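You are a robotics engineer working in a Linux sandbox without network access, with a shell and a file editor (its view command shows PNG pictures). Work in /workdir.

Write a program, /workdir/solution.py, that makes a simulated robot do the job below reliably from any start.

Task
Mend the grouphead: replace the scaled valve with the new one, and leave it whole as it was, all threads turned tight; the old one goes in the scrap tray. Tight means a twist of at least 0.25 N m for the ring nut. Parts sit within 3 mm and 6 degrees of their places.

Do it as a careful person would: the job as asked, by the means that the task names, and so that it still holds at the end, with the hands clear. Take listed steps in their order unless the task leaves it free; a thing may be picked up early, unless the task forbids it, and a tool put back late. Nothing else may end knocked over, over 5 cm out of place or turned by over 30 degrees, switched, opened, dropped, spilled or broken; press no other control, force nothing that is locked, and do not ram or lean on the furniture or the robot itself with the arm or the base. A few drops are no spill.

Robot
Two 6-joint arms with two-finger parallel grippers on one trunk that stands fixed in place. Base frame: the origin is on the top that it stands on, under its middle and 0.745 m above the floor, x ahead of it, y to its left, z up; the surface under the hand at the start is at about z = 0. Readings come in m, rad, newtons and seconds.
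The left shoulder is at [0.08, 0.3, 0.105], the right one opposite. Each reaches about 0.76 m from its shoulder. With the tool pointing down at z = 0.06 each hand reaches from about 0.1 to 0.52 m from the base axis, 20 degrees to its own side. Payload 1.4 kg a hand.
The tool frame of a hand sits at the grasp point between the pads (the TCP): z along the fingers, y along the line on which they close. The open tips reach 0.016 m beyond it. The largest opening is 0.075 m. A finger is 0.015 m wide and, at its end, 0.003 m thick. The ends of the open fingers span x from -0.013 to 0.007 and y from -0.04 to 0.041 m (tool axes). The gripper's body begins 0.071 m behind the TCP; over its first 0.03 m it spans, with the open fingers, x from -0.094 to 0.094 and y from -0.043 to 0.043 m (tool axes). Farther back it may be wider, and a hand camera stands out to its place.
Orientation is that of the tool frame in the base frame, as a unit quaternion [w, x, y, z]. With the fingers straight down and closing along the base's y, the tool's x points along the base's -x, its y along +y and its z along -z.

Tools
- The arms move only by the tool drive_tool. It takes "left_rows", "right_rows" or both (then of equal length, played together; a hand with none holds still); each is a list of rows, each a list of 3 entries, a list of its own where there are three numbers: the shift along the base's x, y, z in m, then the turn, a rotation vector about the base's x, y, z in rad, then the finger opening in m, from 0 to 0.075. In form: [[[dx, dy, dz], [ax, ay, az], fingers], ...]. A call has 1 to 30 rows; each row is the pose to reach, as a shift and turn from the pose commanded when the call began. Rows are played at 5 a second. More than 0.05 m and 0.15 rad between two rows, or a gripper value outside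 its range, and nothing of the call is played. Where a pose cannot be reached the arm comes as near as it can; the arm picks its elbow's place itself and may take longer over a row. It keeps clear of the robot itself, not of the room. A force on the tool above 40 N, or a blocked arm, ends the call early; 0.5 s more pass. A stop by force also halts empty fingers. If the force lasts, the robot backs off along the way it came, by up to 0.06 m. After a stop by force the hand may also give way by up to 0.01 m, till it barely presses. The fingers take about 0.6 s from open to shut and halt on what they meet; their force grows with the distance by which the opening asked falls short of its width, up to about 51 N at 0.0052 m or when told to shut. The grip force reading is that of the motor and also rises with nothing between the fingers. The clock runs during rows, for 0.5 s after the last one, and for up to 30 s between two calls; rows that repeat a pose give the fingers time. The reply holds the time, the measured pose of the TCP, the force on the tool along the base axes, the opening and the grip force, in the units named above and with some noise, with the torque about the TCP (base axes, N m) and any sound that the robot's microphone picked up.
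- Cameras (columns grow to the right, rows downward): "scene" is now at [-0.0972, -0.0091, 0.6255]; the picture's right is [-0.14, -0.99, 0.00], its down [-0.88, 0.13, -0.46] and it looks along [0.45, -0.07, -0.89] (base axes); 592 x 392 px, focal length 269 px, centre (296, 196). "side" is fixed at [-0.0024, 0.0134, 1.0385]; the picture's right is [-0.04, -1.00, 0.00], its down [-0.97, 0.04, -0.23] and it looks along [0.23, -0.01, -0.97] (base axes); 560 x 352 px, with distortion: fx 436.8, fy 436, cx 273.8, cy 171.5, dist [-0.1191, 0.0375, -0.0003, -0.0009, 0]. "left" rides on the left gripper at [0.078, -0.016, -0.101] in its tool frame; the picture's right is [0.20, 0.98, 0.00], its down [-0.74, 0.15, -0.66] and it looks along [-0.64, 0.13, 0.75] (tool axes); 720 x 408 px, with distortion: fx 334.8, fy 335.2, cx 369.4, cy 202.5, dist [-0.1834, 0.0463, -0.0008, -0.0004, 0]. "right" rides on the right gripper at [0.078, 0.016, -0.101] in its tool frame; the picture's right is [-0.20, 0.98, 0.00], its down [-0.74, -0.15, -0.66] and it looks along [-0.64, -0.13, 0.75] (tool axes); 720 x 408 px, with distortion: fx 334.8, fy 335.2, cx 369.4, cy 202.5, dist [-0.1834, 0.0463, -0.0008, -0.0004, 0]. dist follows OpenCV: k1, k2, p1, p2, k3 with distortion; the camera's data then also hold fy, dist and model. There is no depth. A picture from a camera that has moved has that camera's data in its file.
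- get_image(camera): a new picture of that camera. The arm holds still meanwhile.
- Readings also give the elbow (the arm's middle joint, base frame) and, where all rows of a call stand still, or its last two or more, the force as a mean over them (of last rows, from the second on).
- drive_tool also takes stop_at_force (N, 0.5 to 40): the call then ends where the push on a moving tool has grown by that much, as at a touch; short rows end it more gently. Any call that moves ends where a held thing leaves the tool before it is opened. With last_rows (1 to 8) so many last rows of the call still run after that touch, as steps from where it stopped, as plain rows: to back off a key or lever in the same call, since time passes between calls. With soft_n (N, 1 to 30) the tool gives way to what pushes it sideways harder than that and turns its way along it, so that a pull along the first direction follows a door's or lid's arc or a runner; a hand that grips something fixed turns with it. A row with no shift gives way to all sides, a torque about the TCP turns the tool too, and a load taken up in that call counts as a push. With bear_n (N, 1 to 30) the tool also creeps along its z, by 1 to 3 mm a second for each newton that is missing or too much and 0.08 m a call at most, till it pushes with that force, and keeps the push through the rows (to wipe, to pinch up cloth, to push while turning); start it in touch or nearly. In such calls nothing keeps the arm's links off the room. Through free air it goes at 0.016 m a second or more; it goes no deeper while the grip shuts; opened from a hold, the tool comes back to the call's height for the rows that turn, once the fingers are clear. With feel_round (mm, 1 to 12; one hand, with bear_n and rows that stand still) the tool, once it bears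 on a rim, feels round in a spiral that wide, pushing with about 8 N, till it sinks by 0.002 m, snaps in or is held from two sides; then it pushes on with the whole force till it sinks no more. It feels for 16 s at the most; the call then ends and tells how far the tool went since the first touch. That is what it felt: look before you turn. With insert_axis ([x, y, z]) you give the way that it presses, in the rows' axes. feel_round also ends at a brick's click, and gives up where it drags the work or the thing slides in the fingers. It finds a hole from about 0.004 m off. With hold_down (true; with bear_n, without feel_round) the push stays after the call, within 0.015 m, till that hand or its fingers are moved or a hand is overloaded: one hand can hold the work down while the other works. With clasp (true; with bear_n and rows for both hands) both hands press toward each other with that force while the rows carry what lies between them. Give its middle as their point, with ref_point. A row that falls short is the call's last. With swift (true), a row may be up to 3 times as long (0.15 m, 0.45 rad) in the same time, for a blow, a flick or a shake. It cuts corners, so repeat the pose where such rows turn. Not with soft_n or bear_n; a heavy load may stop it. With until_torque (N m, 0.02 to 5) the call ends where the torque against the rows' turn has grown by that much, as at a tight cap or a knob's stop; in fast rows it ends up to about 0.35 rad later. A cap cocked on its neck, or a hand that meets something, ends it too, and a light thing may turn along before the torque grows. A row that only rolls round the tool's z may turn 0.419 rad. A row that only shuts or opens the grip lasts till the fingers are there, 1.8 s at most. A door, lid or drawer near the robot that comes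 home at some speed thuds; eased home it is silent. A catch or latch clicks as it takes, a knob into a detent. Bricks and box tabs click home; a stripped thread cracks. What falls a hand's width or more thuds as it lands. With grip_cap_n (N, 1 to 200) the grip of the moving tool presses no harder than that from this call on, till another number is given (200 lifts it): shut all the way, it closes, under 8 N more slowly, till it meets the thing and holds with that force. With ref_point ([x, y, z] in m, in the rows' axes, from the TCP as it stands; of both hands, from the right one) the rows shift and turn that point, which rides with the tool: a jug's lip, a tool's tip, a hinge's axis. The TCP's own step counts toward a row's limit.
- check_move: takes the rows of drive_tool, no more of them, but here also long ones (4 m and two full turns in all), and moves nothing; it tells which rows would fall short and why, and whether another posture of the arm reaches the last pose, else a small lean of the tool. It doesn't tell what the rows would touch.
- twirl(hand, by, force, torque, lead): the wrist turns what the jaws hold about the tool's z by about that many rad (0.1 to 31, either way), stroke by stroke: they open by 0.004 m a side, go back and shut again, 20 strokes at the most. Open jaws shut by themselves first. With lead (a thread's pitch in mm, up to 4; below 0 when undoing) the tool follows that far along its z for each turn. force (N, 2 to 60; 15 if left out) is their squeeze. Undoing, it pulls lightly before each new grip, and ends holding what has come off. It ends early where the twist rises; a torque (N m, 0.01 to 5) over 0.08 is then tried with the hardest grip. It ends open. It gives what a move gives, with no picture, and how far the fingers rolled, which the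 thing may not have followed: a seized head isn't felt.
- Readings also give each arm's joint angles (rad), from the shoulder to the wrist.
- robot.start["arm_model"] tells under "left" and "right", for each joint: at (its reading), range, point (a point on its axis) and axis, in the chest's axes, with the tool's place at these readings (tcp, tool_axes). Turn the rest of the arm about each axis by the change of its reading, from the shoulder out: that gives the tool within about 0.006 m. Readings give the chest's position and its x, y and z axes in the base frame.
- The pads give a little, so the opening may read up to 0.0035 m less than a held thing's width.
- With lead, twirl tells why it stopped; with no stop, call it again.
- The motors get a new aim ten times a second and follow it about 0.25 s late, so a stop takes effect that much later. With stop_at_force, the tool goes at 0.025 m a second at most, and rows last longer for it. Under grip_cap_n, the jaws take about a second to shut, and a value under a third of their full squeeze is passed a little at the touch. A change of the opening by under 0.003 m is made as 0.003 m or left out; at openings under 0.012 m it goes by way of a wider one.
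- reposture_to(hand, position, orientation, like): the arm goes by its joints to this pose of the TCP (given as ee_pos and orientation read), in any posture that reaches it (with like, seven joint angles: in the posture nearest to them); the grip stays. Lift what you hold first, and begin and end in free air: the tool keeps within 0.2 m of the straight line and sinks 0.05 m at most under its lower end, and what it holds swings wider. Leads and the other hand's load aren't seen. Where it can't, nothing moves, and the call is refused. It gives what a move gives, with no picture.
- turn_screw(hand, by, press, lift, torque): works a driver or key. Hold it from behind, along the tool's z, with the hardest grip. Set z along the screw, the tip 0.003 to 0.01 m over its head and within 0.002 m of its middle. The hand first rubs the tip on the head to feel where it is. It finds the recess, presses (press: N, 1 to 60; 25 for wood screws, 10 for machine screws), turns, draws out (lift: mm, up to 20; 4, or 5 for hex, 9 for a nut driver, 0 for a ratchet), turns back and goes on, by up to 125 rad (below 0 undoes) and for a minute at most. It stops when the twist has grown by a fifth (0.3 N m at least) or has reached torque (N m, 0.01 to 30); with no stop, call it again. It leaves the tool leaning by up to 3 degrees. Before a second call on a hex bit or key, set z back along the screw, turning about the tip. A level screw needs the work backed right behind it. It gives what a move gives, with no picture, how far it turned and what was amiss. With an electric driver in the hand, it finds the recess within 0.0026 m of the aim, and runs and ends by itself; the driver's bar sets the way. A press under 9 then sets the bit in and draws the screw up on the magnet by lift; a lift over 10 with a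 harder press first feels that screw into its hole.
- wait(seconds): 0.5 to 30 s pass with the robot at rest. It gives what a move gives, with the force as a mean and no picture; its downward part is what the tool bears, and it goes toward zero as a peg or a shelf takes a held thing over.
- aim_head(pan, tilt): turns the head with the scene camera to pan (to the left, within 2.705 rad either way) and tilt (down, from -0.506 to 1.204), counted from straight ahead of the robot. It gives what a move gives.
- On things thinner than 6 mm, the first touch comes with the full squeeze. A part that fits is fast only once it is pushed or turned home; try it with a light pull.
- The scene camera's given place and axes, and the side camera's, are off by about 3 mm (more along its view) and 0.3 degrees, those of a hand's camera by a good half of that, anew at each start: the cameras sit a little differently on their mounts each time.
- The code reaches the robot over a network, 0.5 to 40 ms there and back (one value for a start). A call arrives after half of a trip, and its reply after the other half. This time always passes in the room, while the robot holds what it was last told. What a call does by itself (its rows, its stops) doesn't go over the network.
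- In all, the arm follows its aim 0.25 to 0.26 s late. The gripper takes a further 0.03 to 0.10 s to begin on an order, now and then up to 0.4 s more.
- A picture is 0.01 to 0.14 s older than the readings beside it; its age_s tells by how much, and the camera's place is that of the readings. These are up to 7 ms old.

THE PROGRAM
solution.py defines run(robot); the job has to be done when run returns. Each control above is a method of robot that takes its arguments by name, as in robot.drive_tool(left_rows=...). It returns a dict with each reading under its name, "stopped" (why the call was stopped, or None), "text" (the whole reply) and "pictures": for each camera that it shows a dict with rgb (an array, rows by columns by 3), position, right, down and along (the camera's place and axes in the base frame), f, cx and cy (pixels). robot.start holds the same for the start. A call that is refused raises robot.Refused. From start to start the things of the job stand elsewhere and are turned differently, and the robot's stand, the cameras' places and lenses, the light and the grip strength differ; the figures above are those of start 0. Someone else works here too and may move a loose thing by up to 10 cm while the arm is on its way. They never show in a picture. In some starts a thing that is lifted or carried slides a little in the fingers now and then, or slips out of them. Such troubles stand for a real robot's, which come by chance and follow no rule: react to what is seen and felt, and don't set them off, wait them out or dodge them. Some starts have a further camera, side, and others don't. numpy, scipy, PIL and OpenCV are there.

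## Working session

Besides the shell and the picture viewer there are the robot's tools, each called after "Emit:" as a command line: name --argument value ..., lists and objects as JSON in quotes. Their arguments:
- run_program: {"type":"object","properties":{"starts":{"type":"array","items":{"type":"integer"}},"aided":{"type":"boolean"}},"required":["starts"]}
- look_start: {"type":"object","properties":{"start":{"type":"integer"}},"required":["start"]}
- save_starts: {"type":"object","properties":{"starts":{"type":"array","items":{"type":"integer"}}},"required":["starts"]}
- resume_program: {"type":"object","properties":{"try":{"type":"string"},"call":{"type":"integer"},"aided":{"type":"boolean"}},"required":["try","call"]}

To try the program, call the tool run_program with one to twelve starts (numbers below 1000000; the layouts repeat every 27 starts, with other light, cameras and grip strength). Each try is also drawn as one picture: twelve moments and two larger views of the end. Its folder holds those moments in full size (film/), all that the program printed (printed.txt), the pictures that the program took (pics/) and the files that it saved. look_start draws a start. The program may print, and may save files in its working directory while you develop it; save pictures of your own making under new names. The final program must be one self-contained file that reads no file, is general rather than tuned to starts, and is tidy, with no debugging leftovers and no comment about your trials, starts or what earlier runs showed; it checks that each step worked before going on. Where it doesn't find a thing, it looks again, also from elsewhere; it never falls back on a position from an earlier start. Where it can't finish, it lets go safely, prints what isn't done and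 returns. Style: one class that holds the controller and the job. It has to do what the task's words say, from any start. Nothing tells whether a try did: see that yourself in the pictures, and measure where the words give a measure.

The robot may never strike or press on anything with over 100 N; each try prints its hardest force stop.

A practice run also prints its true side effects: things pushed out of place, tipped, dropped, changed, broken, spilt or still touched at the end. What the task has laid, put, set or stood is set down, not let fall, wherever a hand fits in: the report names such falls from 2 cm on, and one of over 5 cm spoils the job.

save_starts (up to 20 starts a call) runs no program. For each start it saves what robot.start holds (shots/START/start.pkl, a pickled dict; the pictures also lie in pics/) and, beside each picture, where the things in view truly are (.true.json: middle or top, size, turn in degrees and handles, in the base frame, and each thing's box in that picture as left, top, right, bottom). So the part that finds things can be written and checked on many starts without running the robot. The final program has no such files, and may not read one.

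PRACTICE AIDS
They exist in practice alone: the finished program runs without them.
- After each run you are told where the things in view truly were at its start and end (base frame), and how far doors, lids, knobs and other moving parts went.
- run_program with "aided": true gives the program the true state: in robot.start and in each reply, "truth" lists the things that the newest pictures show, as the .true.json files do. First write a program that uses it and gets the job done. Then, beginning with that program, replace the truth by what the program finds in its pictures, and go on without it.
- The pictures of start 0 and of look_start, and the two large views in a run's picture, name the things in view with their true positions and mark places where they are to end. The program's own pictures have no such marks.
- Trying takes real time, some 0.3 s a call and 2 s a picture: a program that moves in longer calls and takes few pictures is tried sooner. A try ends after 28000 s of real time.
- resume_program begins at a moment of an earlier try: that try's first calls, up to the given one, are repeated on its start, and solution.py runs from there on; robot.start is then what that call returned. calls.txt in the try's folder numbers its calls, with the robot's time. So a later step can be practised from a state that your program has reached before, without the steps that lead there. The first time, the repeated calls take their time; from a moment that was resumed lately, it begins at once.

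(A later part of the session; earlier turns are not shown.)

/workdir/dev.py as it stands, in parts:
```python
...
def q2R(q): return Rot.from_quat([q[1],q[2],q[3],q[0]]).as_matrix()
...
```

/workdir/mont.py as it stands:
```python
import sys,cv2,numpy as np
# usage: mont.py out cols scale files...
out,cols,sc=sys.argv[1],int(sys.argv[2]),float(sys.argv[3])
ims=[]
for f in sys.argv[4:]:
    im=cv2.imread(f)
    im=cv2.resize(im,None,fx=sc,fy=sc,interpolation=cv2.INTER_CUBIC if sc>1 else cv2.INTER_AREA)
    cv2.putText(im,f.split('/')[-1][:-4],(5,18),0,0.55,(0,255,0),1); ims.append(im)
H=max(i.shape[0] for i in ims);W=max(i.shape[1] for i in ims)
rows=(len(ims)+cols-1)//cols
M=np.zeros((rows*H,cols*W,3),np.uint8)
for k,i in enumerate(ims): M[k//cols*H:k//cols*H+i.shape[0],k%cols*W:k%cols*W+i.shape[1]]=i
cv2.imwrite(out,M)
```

```bash
cd /workdir; grep '^ax' runs/005_start0/printed.txt | sed -E 's/ left t [0-9.]+//; s/ T \[[^]]*\] op [0-9.]+ [0-9.]+//; s/ None//' | head -28;  grep -v '^ax' runs/005_start0/printed.txt | grep -o 'op [0-9.]* [0-9.]*' | tr '\n' ';'; F=$(ls runs/005_start0/pics/*.png | tail -n +5); echo $F; python3 mont.py tmp/a.png 3 0.85 $(echo "$F" | sed -n '1p;3p;5p;6p;9p;12p')
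```

```text
ax0 1 p [0.2685 0.1995 0.1262] err [-3.  -0.5 -3.8] rot [-0.1  1.  -0.1] F [-0.4, -0.4, -2.0] q [0.443, 0.026, 0.0, 1.798, 1.332, 1.562, -0.002]
ax0 1 p [0.2701 0.1989 0.1274] err [-2.9 -1.1 -2.6] rot [-0.2  0.6 -0.1] F [-0.5, 1.3, -0.7] q [0.442, 0.026, 0.0, 1.792, 1.332, 1.562, -0.002]
ax0 1 p [0.2715 0.1988 0.1284] err [-3.  -1.2 -1.6] rot [-0.4  0.3  0.1] F [-1.6, 0.9, -1.9] q [0.44, 0.026, 0.0, 1.785, 1.332, 1.562, -0.003]
ax0 1 p [0.2735 0.1984 0.13  ] err [-2.5 -1.6  0. ] rot [-0.6  0.   0.2] F [-1.6, 0.3, -1.3] q [0.44, 0.028, 0.0, 1.778, 1.332, 1.562, -0.003]
ax0 1 p [0.2761 0.1977 0.1301] err [-1.4 -2.3  0.1] rot [-0.6 -0.2  0.2] F [-0.8, -1.1, -0.8] q [0.438, 0.035, 0.0, 1.77, 1.332, 1.562, -0.003]
ax0 1 p [0.2763 0.1978 0.1296] err [-2.7 -2.2 -0.4] rot [-0.6  0.   0.3] F [-2.9, 0.0, -2.0] q [0.438, 0.038, 0.0, 1.768, 1.332, 1.562, -0.003]
ax0 -1 p [0.2762 0.1979 0.1297] err [-1.3 -2.1 -0.3] rot [-0.6  0.   0.2] F [-1.3, 0.6, -0.3] q [0.438, 0.038, 0.0, 1.768, 1.333, 1.562, -0.003]
ax0 -1 p [0.2762 0.1979 0.1297] err [ 0.2 -2.1 -0.3] rot [-0.6  0.   0.2] F [-0.1, 0.3, -1.2] q [0.438, 0.038, 0.0, 1.768, 1.332, 1.562, -0.003]
ax0 -1 p [0.2755 0.1973 0.1294] err [ 1.  -2.7 -0.6] rot [-0.6  0.   0.1] F [1.0, -0.8, 2.0] q [0.44, 0.037, 0.0, 1.77, 1.332, 1.562, -0.003]
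ax0 -1 p [0.2751 0.197  0.1295] err [ 2.1 -3.  -0.5] rot [-0.4  0.1 -0.1] F [2.0, -0.5, 0.0] q [0.442, 0.037, 0.0, 1.77, 1.332, 1.562, -0.003]
ax0 -1 p [0.273  0.198  0.1284] err [ 1.5 -2.  -1.6] rot [-0.4  0.3 -0.1] F [2.1, -1.4, 0.7] q [0.442, 0.031, 0.0, 1.78, 1.332, 1.562, -0.003]
ax0 -1 p [0.2721 0.1981 0.1288] err [ 2.1 -1.9 -1.2] rot [-0.4  0.3 -0.1] F [2.8, -1.2, 0.5] q [0.442, 0.028, 0.0, 1.784, 1.332, 1.562, -0.003]
ax0 -1 p [0.2713 0.1986 0.1295] err [ 2.8 -1.4 -0.5] rot [-0.4  0.1 -0.1] F [1.9, -0.7, 1.6] q [0.442, 0.021, 0.0, 1.787, 1.332, 1.562, -0.003]
ax0 -1 p [0.2693 0.1985 0.1286] err [ 2.3 -1.5 -1.4] rot [-0.4  0.3 -0.2] F [1.7, 0.0, 0.1] q [0.445, 0.019, 0.0, 1.794, 1.332, 1.562, -0.002]
ax1 1 p [0.2682 0.1998 0.1286] err [ 1.2 -1.7 -1.4] rot [-0.4  0.3 -0.1] F [2.5, -0.3, 2.1] q [0.443, 0.014, 0.0, 1.799, 1.332, 1.562, -0.002]
ax1 1 p [0.2684 0.2002 0.1285] err [ 1.4 -2.8 -1.5] rot [-0.4  0.3  0.1] F [1.4, 0.0, 1.3] q [0.442, 0.014, 0.0, 1.799, 1.332, 1.562, -0.002]
ax1 1 p [0.268  0.2007 0.1287] err [ 1.  -3.8 -1.3] rot [-0.4  0.3  0.2] F [1.7, -2.1, 0.5] q [0.44, 0.01, 0.0, 1.801, 1.332, 1.562, -0.002]
ax1 1 p [0.2678 0.202  0.1286] err [ 0.8 -4.  -1.4] rot [-0.4  0.3  0.2] F [3.3, -1.0, 0.2] q [0.436, 0.007, 0.0, 1.805, 1.332, 1.562, -0.003]
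ax1 1 p [0.2683 0.203  0.1287] err [ 1.3 -4.5 -1.3] rot [-0.4  0.3  0.3] F [1.6, -1.0, 0.5] q [0.431, 0.007, 0.0, 1.805, 1.332, 1.562, -0.009]
ax1 1 p [0.2683 0.2046 0.1288] err [ 1.3 -4.4 -1.2] rot [-0.3  0.2  0.3] F [2.6, -0.3, -0.1] q [0.426, 0.003, 0.0, 1.806, 1.332, 1.564, -0.014]
ax1 -1 p [0.2682 0.2045 0.1288] err [ 1.2 -3.  -1.2] rot [-0.3  0.2  0.2] F [2.0, -1.6, 1.1] q [0.428, 0.003, 0.0, 1.808, 1.332, 1.564, -0.014]
ax1 -1 p [0.268  0.2041 0.1288] err [ 1.  -1.9 -1.2] rot [-0.3  0.2  0.2] F [0.9, -0.1, -0.4] q [0.429, 0.003, 0.0, 1.806, 1.332, 1.564, -0.014]
ax1 -1 p [0.2678 0.2033 0.1289] err [ 0.8 -1.2 -1.1] rot [-0.3  0.2 -0.1] F [-0.2, -0.2, -0.2] q [0.433, 0.003, 0.0, 1.806, 1.332, 1.564, -0.012]
ax1 -1 p [0.2675 0.2028 0.1289] err [ 0.5 -0.2 -1.1] rot [-0.3  0.2 -0.2] F [0.3, 1.0, 0.3] q [0.435, 0.003, 0.0, 1.806, 1.332, 1.564, -0.012]
ax1 -1 p [0.2668 0.2012 0.1289] err [-0.2 -0.3 -1.1] rot [-0.4  0.2 -0.3] F [0.0, 1.6, -0.4] q [0.442, 0.003, 0.0, 1.806, 1.332, 1.562, -0.007]
ax1 -1 p [0.2661 0.2001 0.1291] err [-0.9  0.1 -0.9] rot [-0.4  0.2 -0.3] F [-0.7, 1.7, -0.6] q [0.447, 0.003, 0.0, 1.806, 1.332, 1.562, -0.002]
ax1 -1 p [0.2657 0.199  0.1292] err [-1.3  0.5 -0.8] rot [-0.4  0.2 -0.2] F [-1.3, 1.8, -1.6] q [0.45, 0.003, 0.0, 1.806, 1.332, 1.562, 0.003]
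ax1 -1 p [0.2656 0.1984 0.1292] err [-1.4  1.4 -0.8] rot [-0.4  0.2 -0.2] F [-2.1, 0.6, -0.3] q [0.454, 0.003, 0.0, 1.805, 1.332, 1.562, 0.005]
op 0.0749 0.1;op 0.0749 0.0;op 0.0749 0.1;op 0.0601 0.1;op 0.0449 0.1;op 0.03 0.2;op 0.0148 0.1;op 0.0 39.3;op 0.0059 0.1;op 0.0749 0.1;op 0.0749 0.1;op 0.0749 0.0;op 0.0749 0.0;op 0.0601 0.1;op 0.0449 0.1;op 0.03 0.0;op 0.0148 0.1;op 0.0 39.5;op 0.0749 0.0;op 0.0749 0.0;runs/005_start0/pics/004_left.png runs/005_start0/pics/007_left.png runs/005_start0/pics/009_left.png runs/005_start0/pics/011_left.png runs/005_start0/pics/014_left.png runs/005_start0/pics/016_left.png runs/005_start0/pics/018_left.png runs/005_start0/pics/021_left.png runs/005_start0/pics/025_right.png runs/005_start0/pics/028_right.png runs/005_start0/pics/030_right.png runs/005_start0/pics/032_right.png runs/005_start0/pics/035_right.png runs/005_start0/pics/037_right.png runs/005_start0/pics/039_right.png
```

View /workdir/tmp/a.png

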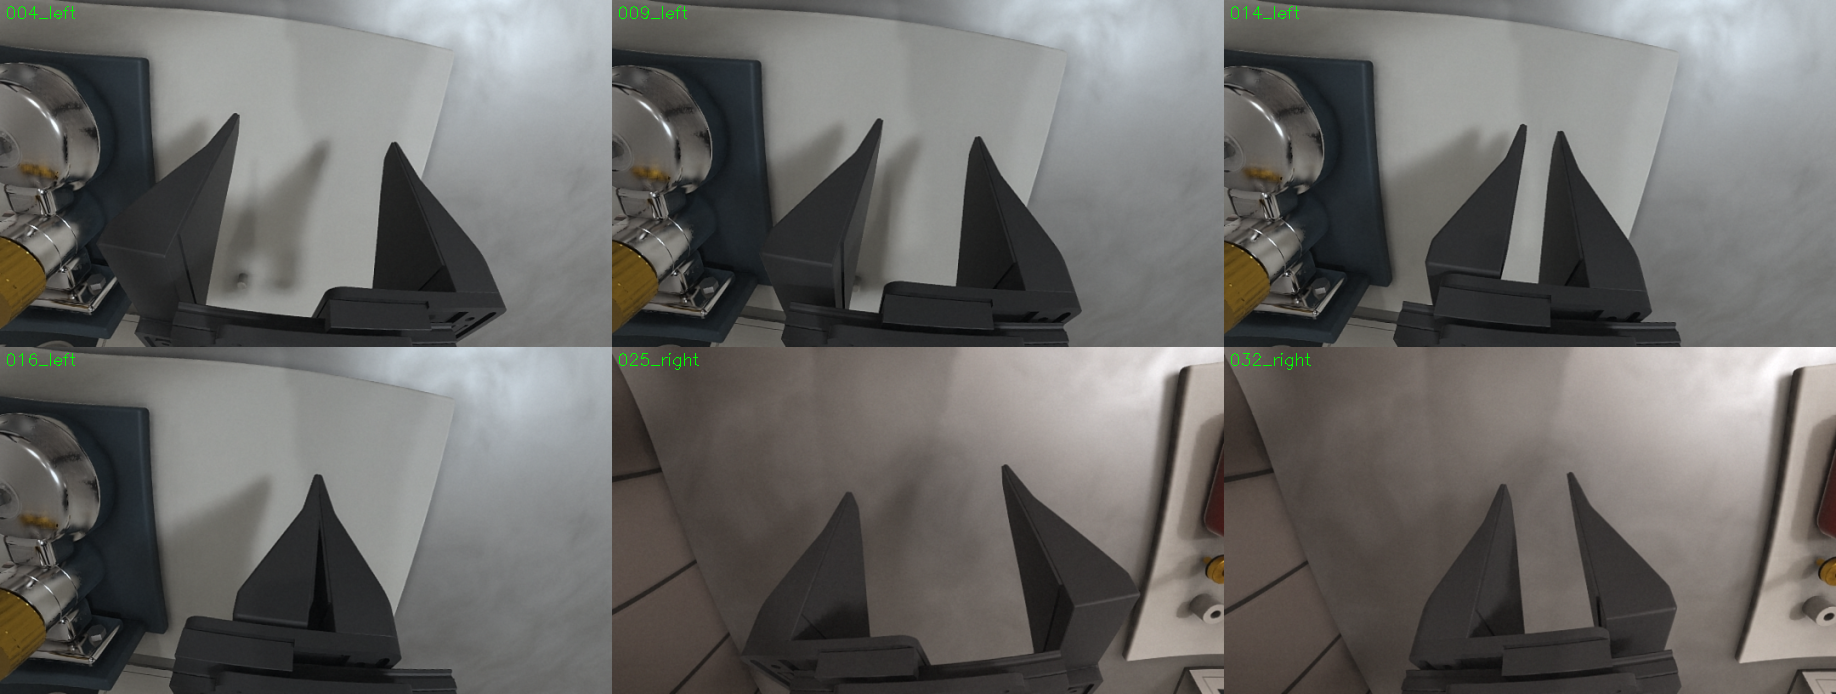

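```bash
cd /workdir; cat > grid.py <<'EOF'
import sys,cv2,numpy as np
# usage: grid.py out scale file:x0,y0,x1,y1 ... (side by side, with pixel ticks)
out,sc=sys.argv[1],int(sys.argv[2])
ims=[]
for a in sys.argv[3:]:
    f,b=a.split(':'); x0,y0,x1,y1=map(int,b.split(','))
    im=cv2.imread(f)[y0:y1,x0:x1]
    im=(255*(im/255.)**0.55).astype(np.uint8)
    im=cv2.resize(im,None,fx=sc,fy=sc,interpolation=cv2.INTER_CUBIC)
    st=20 if sc<6 else 10
    for x in range((x0+st-1)//st*st,x1,st):
        X=int((x-x0+.5)*sc); cv2.putText(im,str(x),(X-12,12),0,0.4,(0,0,255),1)
        for y in range((y0+st-1)//st*st,y1,st):
            Y=int((y-y0+.5)*sc); cv2.circle(im,(X,Y),1,(0,0,255),-1)
    for y in range((y0+st-1)//st*st,y1,st): cv2.putText(im,str(y),(0,int((y-y0+.5)*sc)+4),0,0.4,(0,0,255),1)
    ims.append(im)
H=max(i.shape[0] for i in ims)
cv2.imwrite(out,np.hstack([np.pad(i,((0,H-i.shape[0]),(0,4),(0,0))) for i in ims]))
EOF
P=runs/005_start0/pics; python3 grid.py tmp/a.png 3 $P/004_left.png:100,120,620,408;  python3 grid.py tmp/b.png 3 $P/011_left.png:100,120,620,408; python3 grid.py tmp/c.png 8 $P/004_left.png:235,125,295,200 $P/004_left.png:440,155,500,230 $P/016_left.png:345,140,405,215
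```

```text
(no output)
```

View /workdir/tmp/a.png

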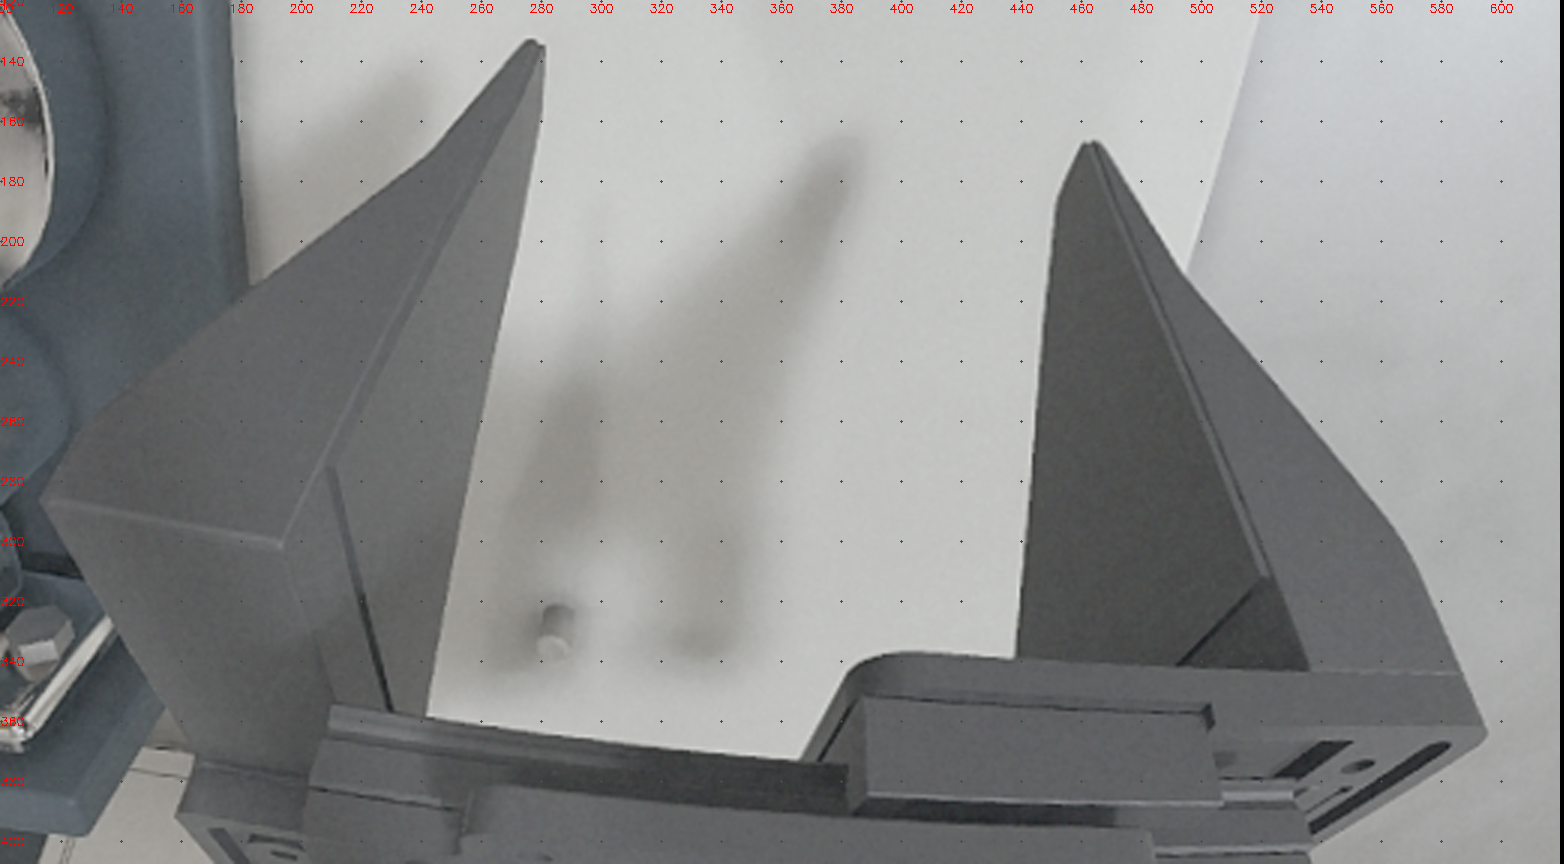

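View /workdir/tmp/b.png

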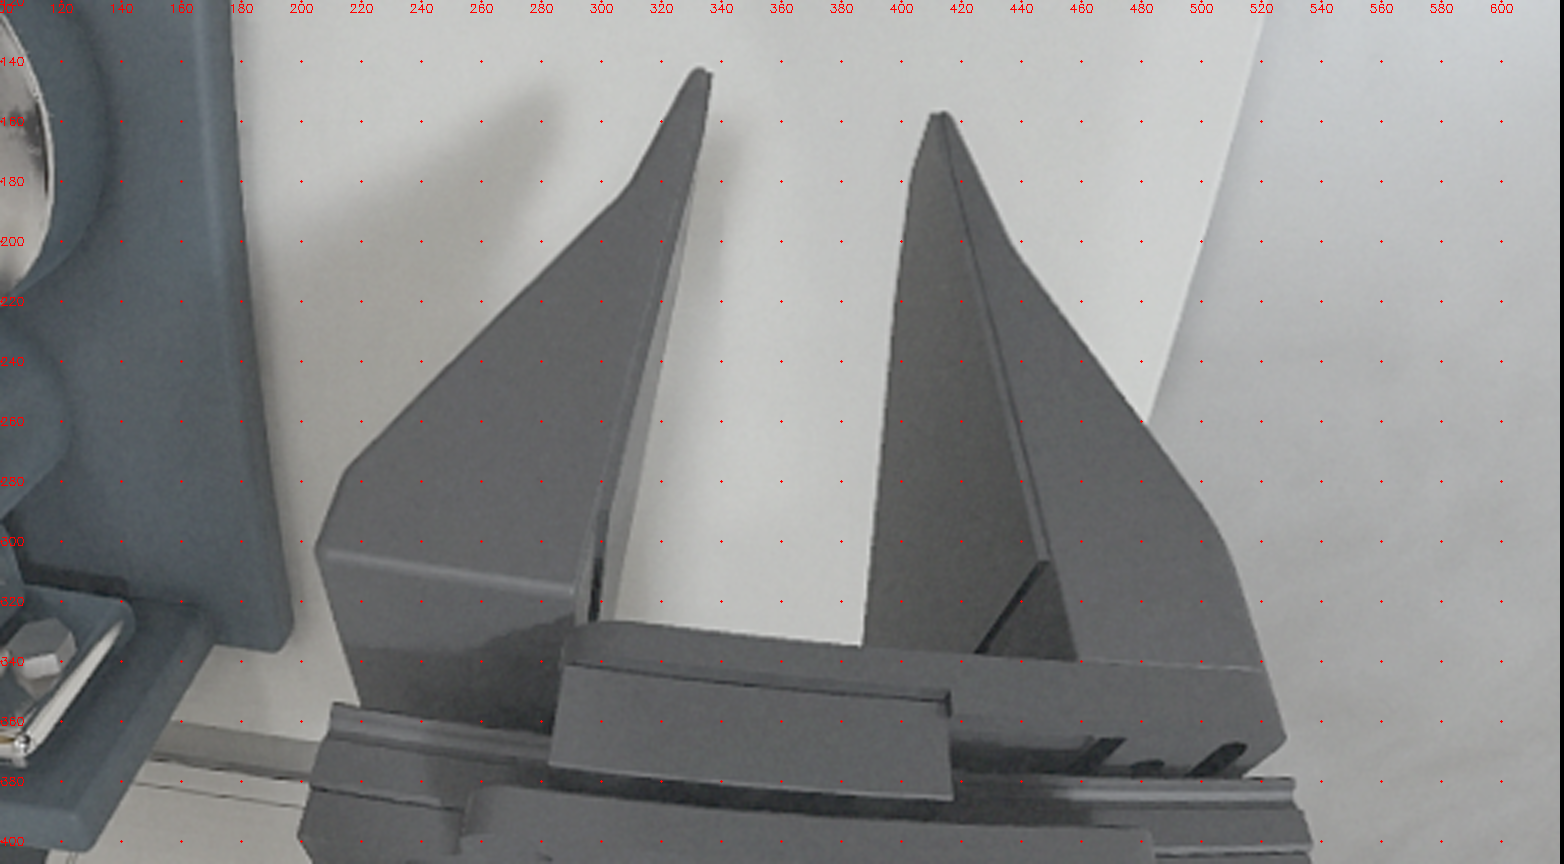

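View /workdir/tmp/c.png

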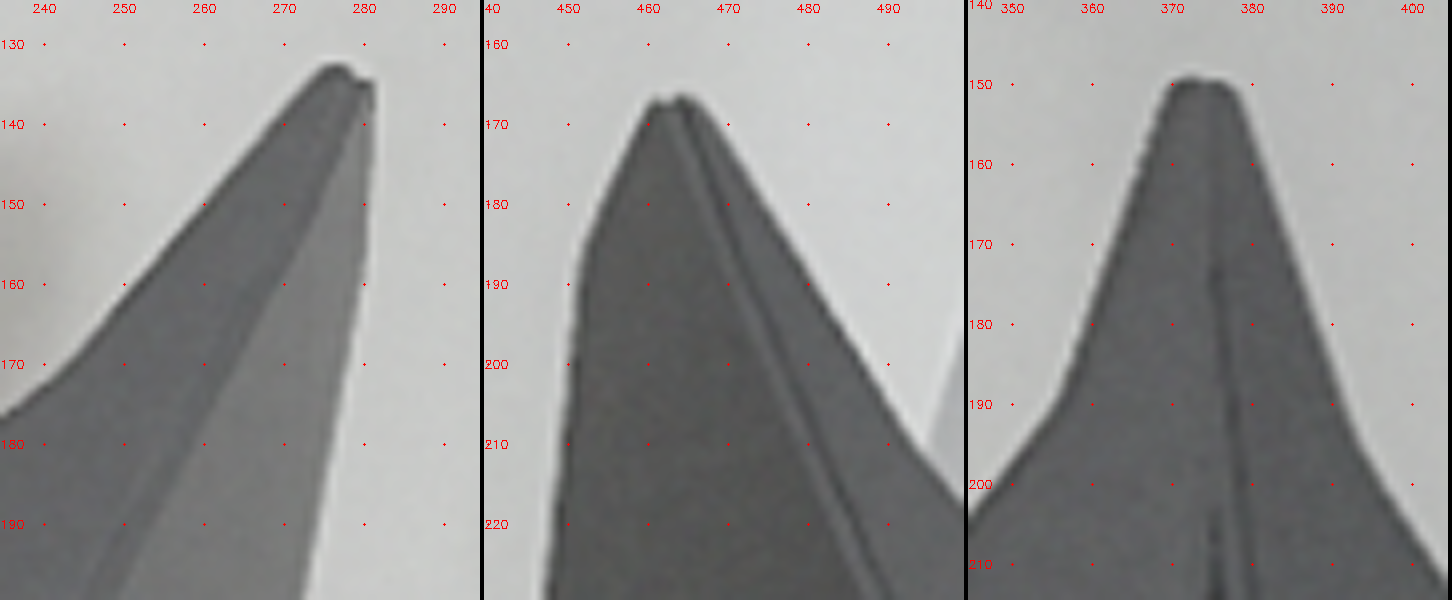

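```bash
cd /workdir; cat > vis.py <<'EOF'
import numpy as np,cv2,pickle,json
from scipy.spatial.transform import Rotation as Rot
np.set_printoptions(precision=4,suppress=True,linewidth=200)
def rot(v): return Rot.from_rotvec(v).as_matrix()
class Cam:
    def __init__(s,c):
        s.R=Rot.from_matrix(np.array([c['right'],c['down'],c['along']]).T).as_matrix(); s.t=np.array(c['position'],float)
        s.f=np.array([c['f'],c.get('fy',c['f'])]); s.c=np.array([c['cx'],c['cy']]); s.d=np.array(c.get('dist',np.zeros(5)),float)
        s.rgb=c.get('rgb')
    def at(s,R,t):
        import copy; o=copy.copy(s); o.R=R;o.t=np.array(t,float); return o
    def proj(s,P):
        X=(np.asarray(P,float)-s.t)@s.R
        z=np.maximum(X[...,2],1e-4); x=X[...,0]/z;y=X[...,1]/z
        r2=np.minimum(x*x+y*y,4);k1,k2,p1,p2,k3=s.d;g=1+r2*(k1+r2*(k2+r2*k3))
        return np.stack([x*g+2*p1*x*y+p2*(r2+2*x*x),y*g+p1*(r2+2*y*y)+2*p2*x*y],-1)*s.f+s.c
    def ray(s,uv):
        uv=np.asarray(uv,float); n=(uv-s.c)/s.f; p=n.copy();k1,k2,p1,p2,k3=s.d
        for _ in range(25):
            x,y=p[...,0],p[...,1];r2=x*x+y*y;g=1+r2*(k1+r2*(k2+r2*k3))
            p=np.stack([(n[...,0]-2*p1*x*y-p2*(r2+2*x*x))/g,(n[...,1]-p1*(r2+2*y*y)-2*p2*x*y)/g],-1)
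        v=np.concatenate([p,np.ones_like(p[...,:1])],-1)@s.R.T
        return v/np.linalg.norm(v,axis=-1,keepdims=True)
    def onz(s,uv,z):
        v=s.ray(uv); return s.t+v*((z-s.t[2])/v[...,2])[...,None]
def tri(O,D):
    A=sum(np.eye(3)-np.outer(d,d) for d in D);b=sum((np.eye(3)-np.outer(d,d))@o for o,d in zip(O,D))
    p=np.linalg.solve(A,b); return p,[np.linalg.norm(np.cross(p-o,d)) for o,d in zip(O,D)]
def shots(run):
    """pictures of a logged run: (name, picture dict, last readings)"""
    log=pickle.load(open(f'{run}/log.pkl','rb')); out=[]; last=None
    for n,k,r in log:
        if 'left_ee_pos' in r: last=r
        if n=='get_image': out.append((k['camera'],r['pictures'][k['camera']],last))
    return out
EOF
python3 -c "
from vis import *
from dev import q2R
S=shots('runs/005_start0')
h,c,r=S[0];cam=Cam(c);R=q2R(r['left_orientation']);p=np.array(r['left_ee_pos'])
cam=cam.at(R.T@cam.R,R.T@(cam.t-p));print(cam.t,cam.R.T)
V={'A tip':(-1,(275.5,132.5),(332,142)),'A pad':(-1,(281,134.7),(337,144)),'A knee':(-1,(243,171),(309,184)),'A sh':(-1,(131,260),(214,277)),'A cor':(-1,(113,285),(205,302)),'A in':(-1,(194,301),(291,318)),'A padbase':(-1,(209,275),(300,290)),
'B tip':(1,(466,167),(415,157)),'B pad':(1,(460.5,167.5),(410,157.5)),'B far':(1,(452,186),(403.5,178)),'B knee':(1,(494,211),(437,201)),'B sh':(1,(567,300),(508,299)),'B base':(1,(586,345),(522,343)),'B b2':(1,(595,364),(528,366)),'B padbase':(1,(521,312),(448,306)),'B rack':(1,(388,352),(287,341)),'B rack2':(1,(504,355),(416,351))}
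for k,(s,a,b) in V.items():
    p,e=tri([cam.t-[0,s*.0749/2,0],cam.t-[0,s*.03/2,0]],[cam.ray(a),cam.ray(b)]);print(k,p*1000,np.array(e)*1000)
for uv in [(452,186),(445,260),(438,338)]:
    v=cam.ray(uv);print(uv,(cam.t+v*(0.0749/2-cam.t[1])/v[1])*1000)
for uv in [(280,160),(262,255),(242,358)]:
    v=cam.ray(uv);print(uv,(cam.t+v*(-0.0749/2-cam.t[1])/v[1])*1000)
"

```

```text
[ 0.0779 -0.0166 -0.1017] [[ 0.2043  0.9789 -0.0014]
 [-0.7379  0.1531 -0.6573]
 [-0.6432  0.1353  0.7536]]
A tip [ 8.1935 -1.9765 12.8507] [0.0265 0.0265]
A pad [ 7.2006  0.1104 13.5611] [0.0045 0.0045]
A knee [  7.1294  -7.2642 -13.4843] [0.4239 0.4239]
A sh [  5.0927 -26.0733 -53.6028] [0.2754 0.2754]
A cor [  8.134  -24.9288 -62.9622] [0.0089 0.0089]
A in [  7.8095  -5.0714 -63.2748] [0.2463 0.2463]
A padbase [  7.5284  -4.0944 -55.3816] [0.1546 0.1546]
B tip [ 8.717   1.8147 11.6611] [0.0622 0.0622]
B pad [ 7.0458  0.3347 13.2266] [0.1015 0.1015]
B far [-3.8452  0.6625 13.8502] [0.1004 0.1004]
B knee [  8.315    7.1786 -13.8588] [0.1036 0.1036]
B sh [  3.9972  26.3591 -48.4138] [0.5028 0.5028]
B base [  5.1067  25.3536 -64.0572] [0.1522 0.1522]
B b2 [  6.379   24.1964 -70.7918] [0.1454 0.1454]
B padbase [  7.0821   4.338  -55.2399] [0.0771 0.0771]
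B rack [  7.7483 -35.1019 -69.2844] [0.0765 0.0765]
B rack2 [  9.3518  -6.5982 -69.4209] [0.0226 0.0226]
(452, 186) [-2.7757 37.45   12.511 ]
(445, 260) [-23.4764  37.45   -12.3392]
(438, 338) [-42.502   37.45   -38.6331]
(280, 160) [ -5.9372 -37.45    14.8331]
(262, 255) [-28.8381 -37.45   -18.136 ]
(242, 358) [-43.2323 -37.45   -54.4665]
```

```bash
cd /workdir; P=runs/004_start0/pics; python3 grid.py tmp/a.png 3 $P/007_left.png:60,0,660,290;  python3 grid.py tmp/b.png 3 $P/024_left.png:40,0,540,340; python3 grid.py tmp/c.png 3 $P/044_right.png:40,0,640,300
```

```text
(no output)
```

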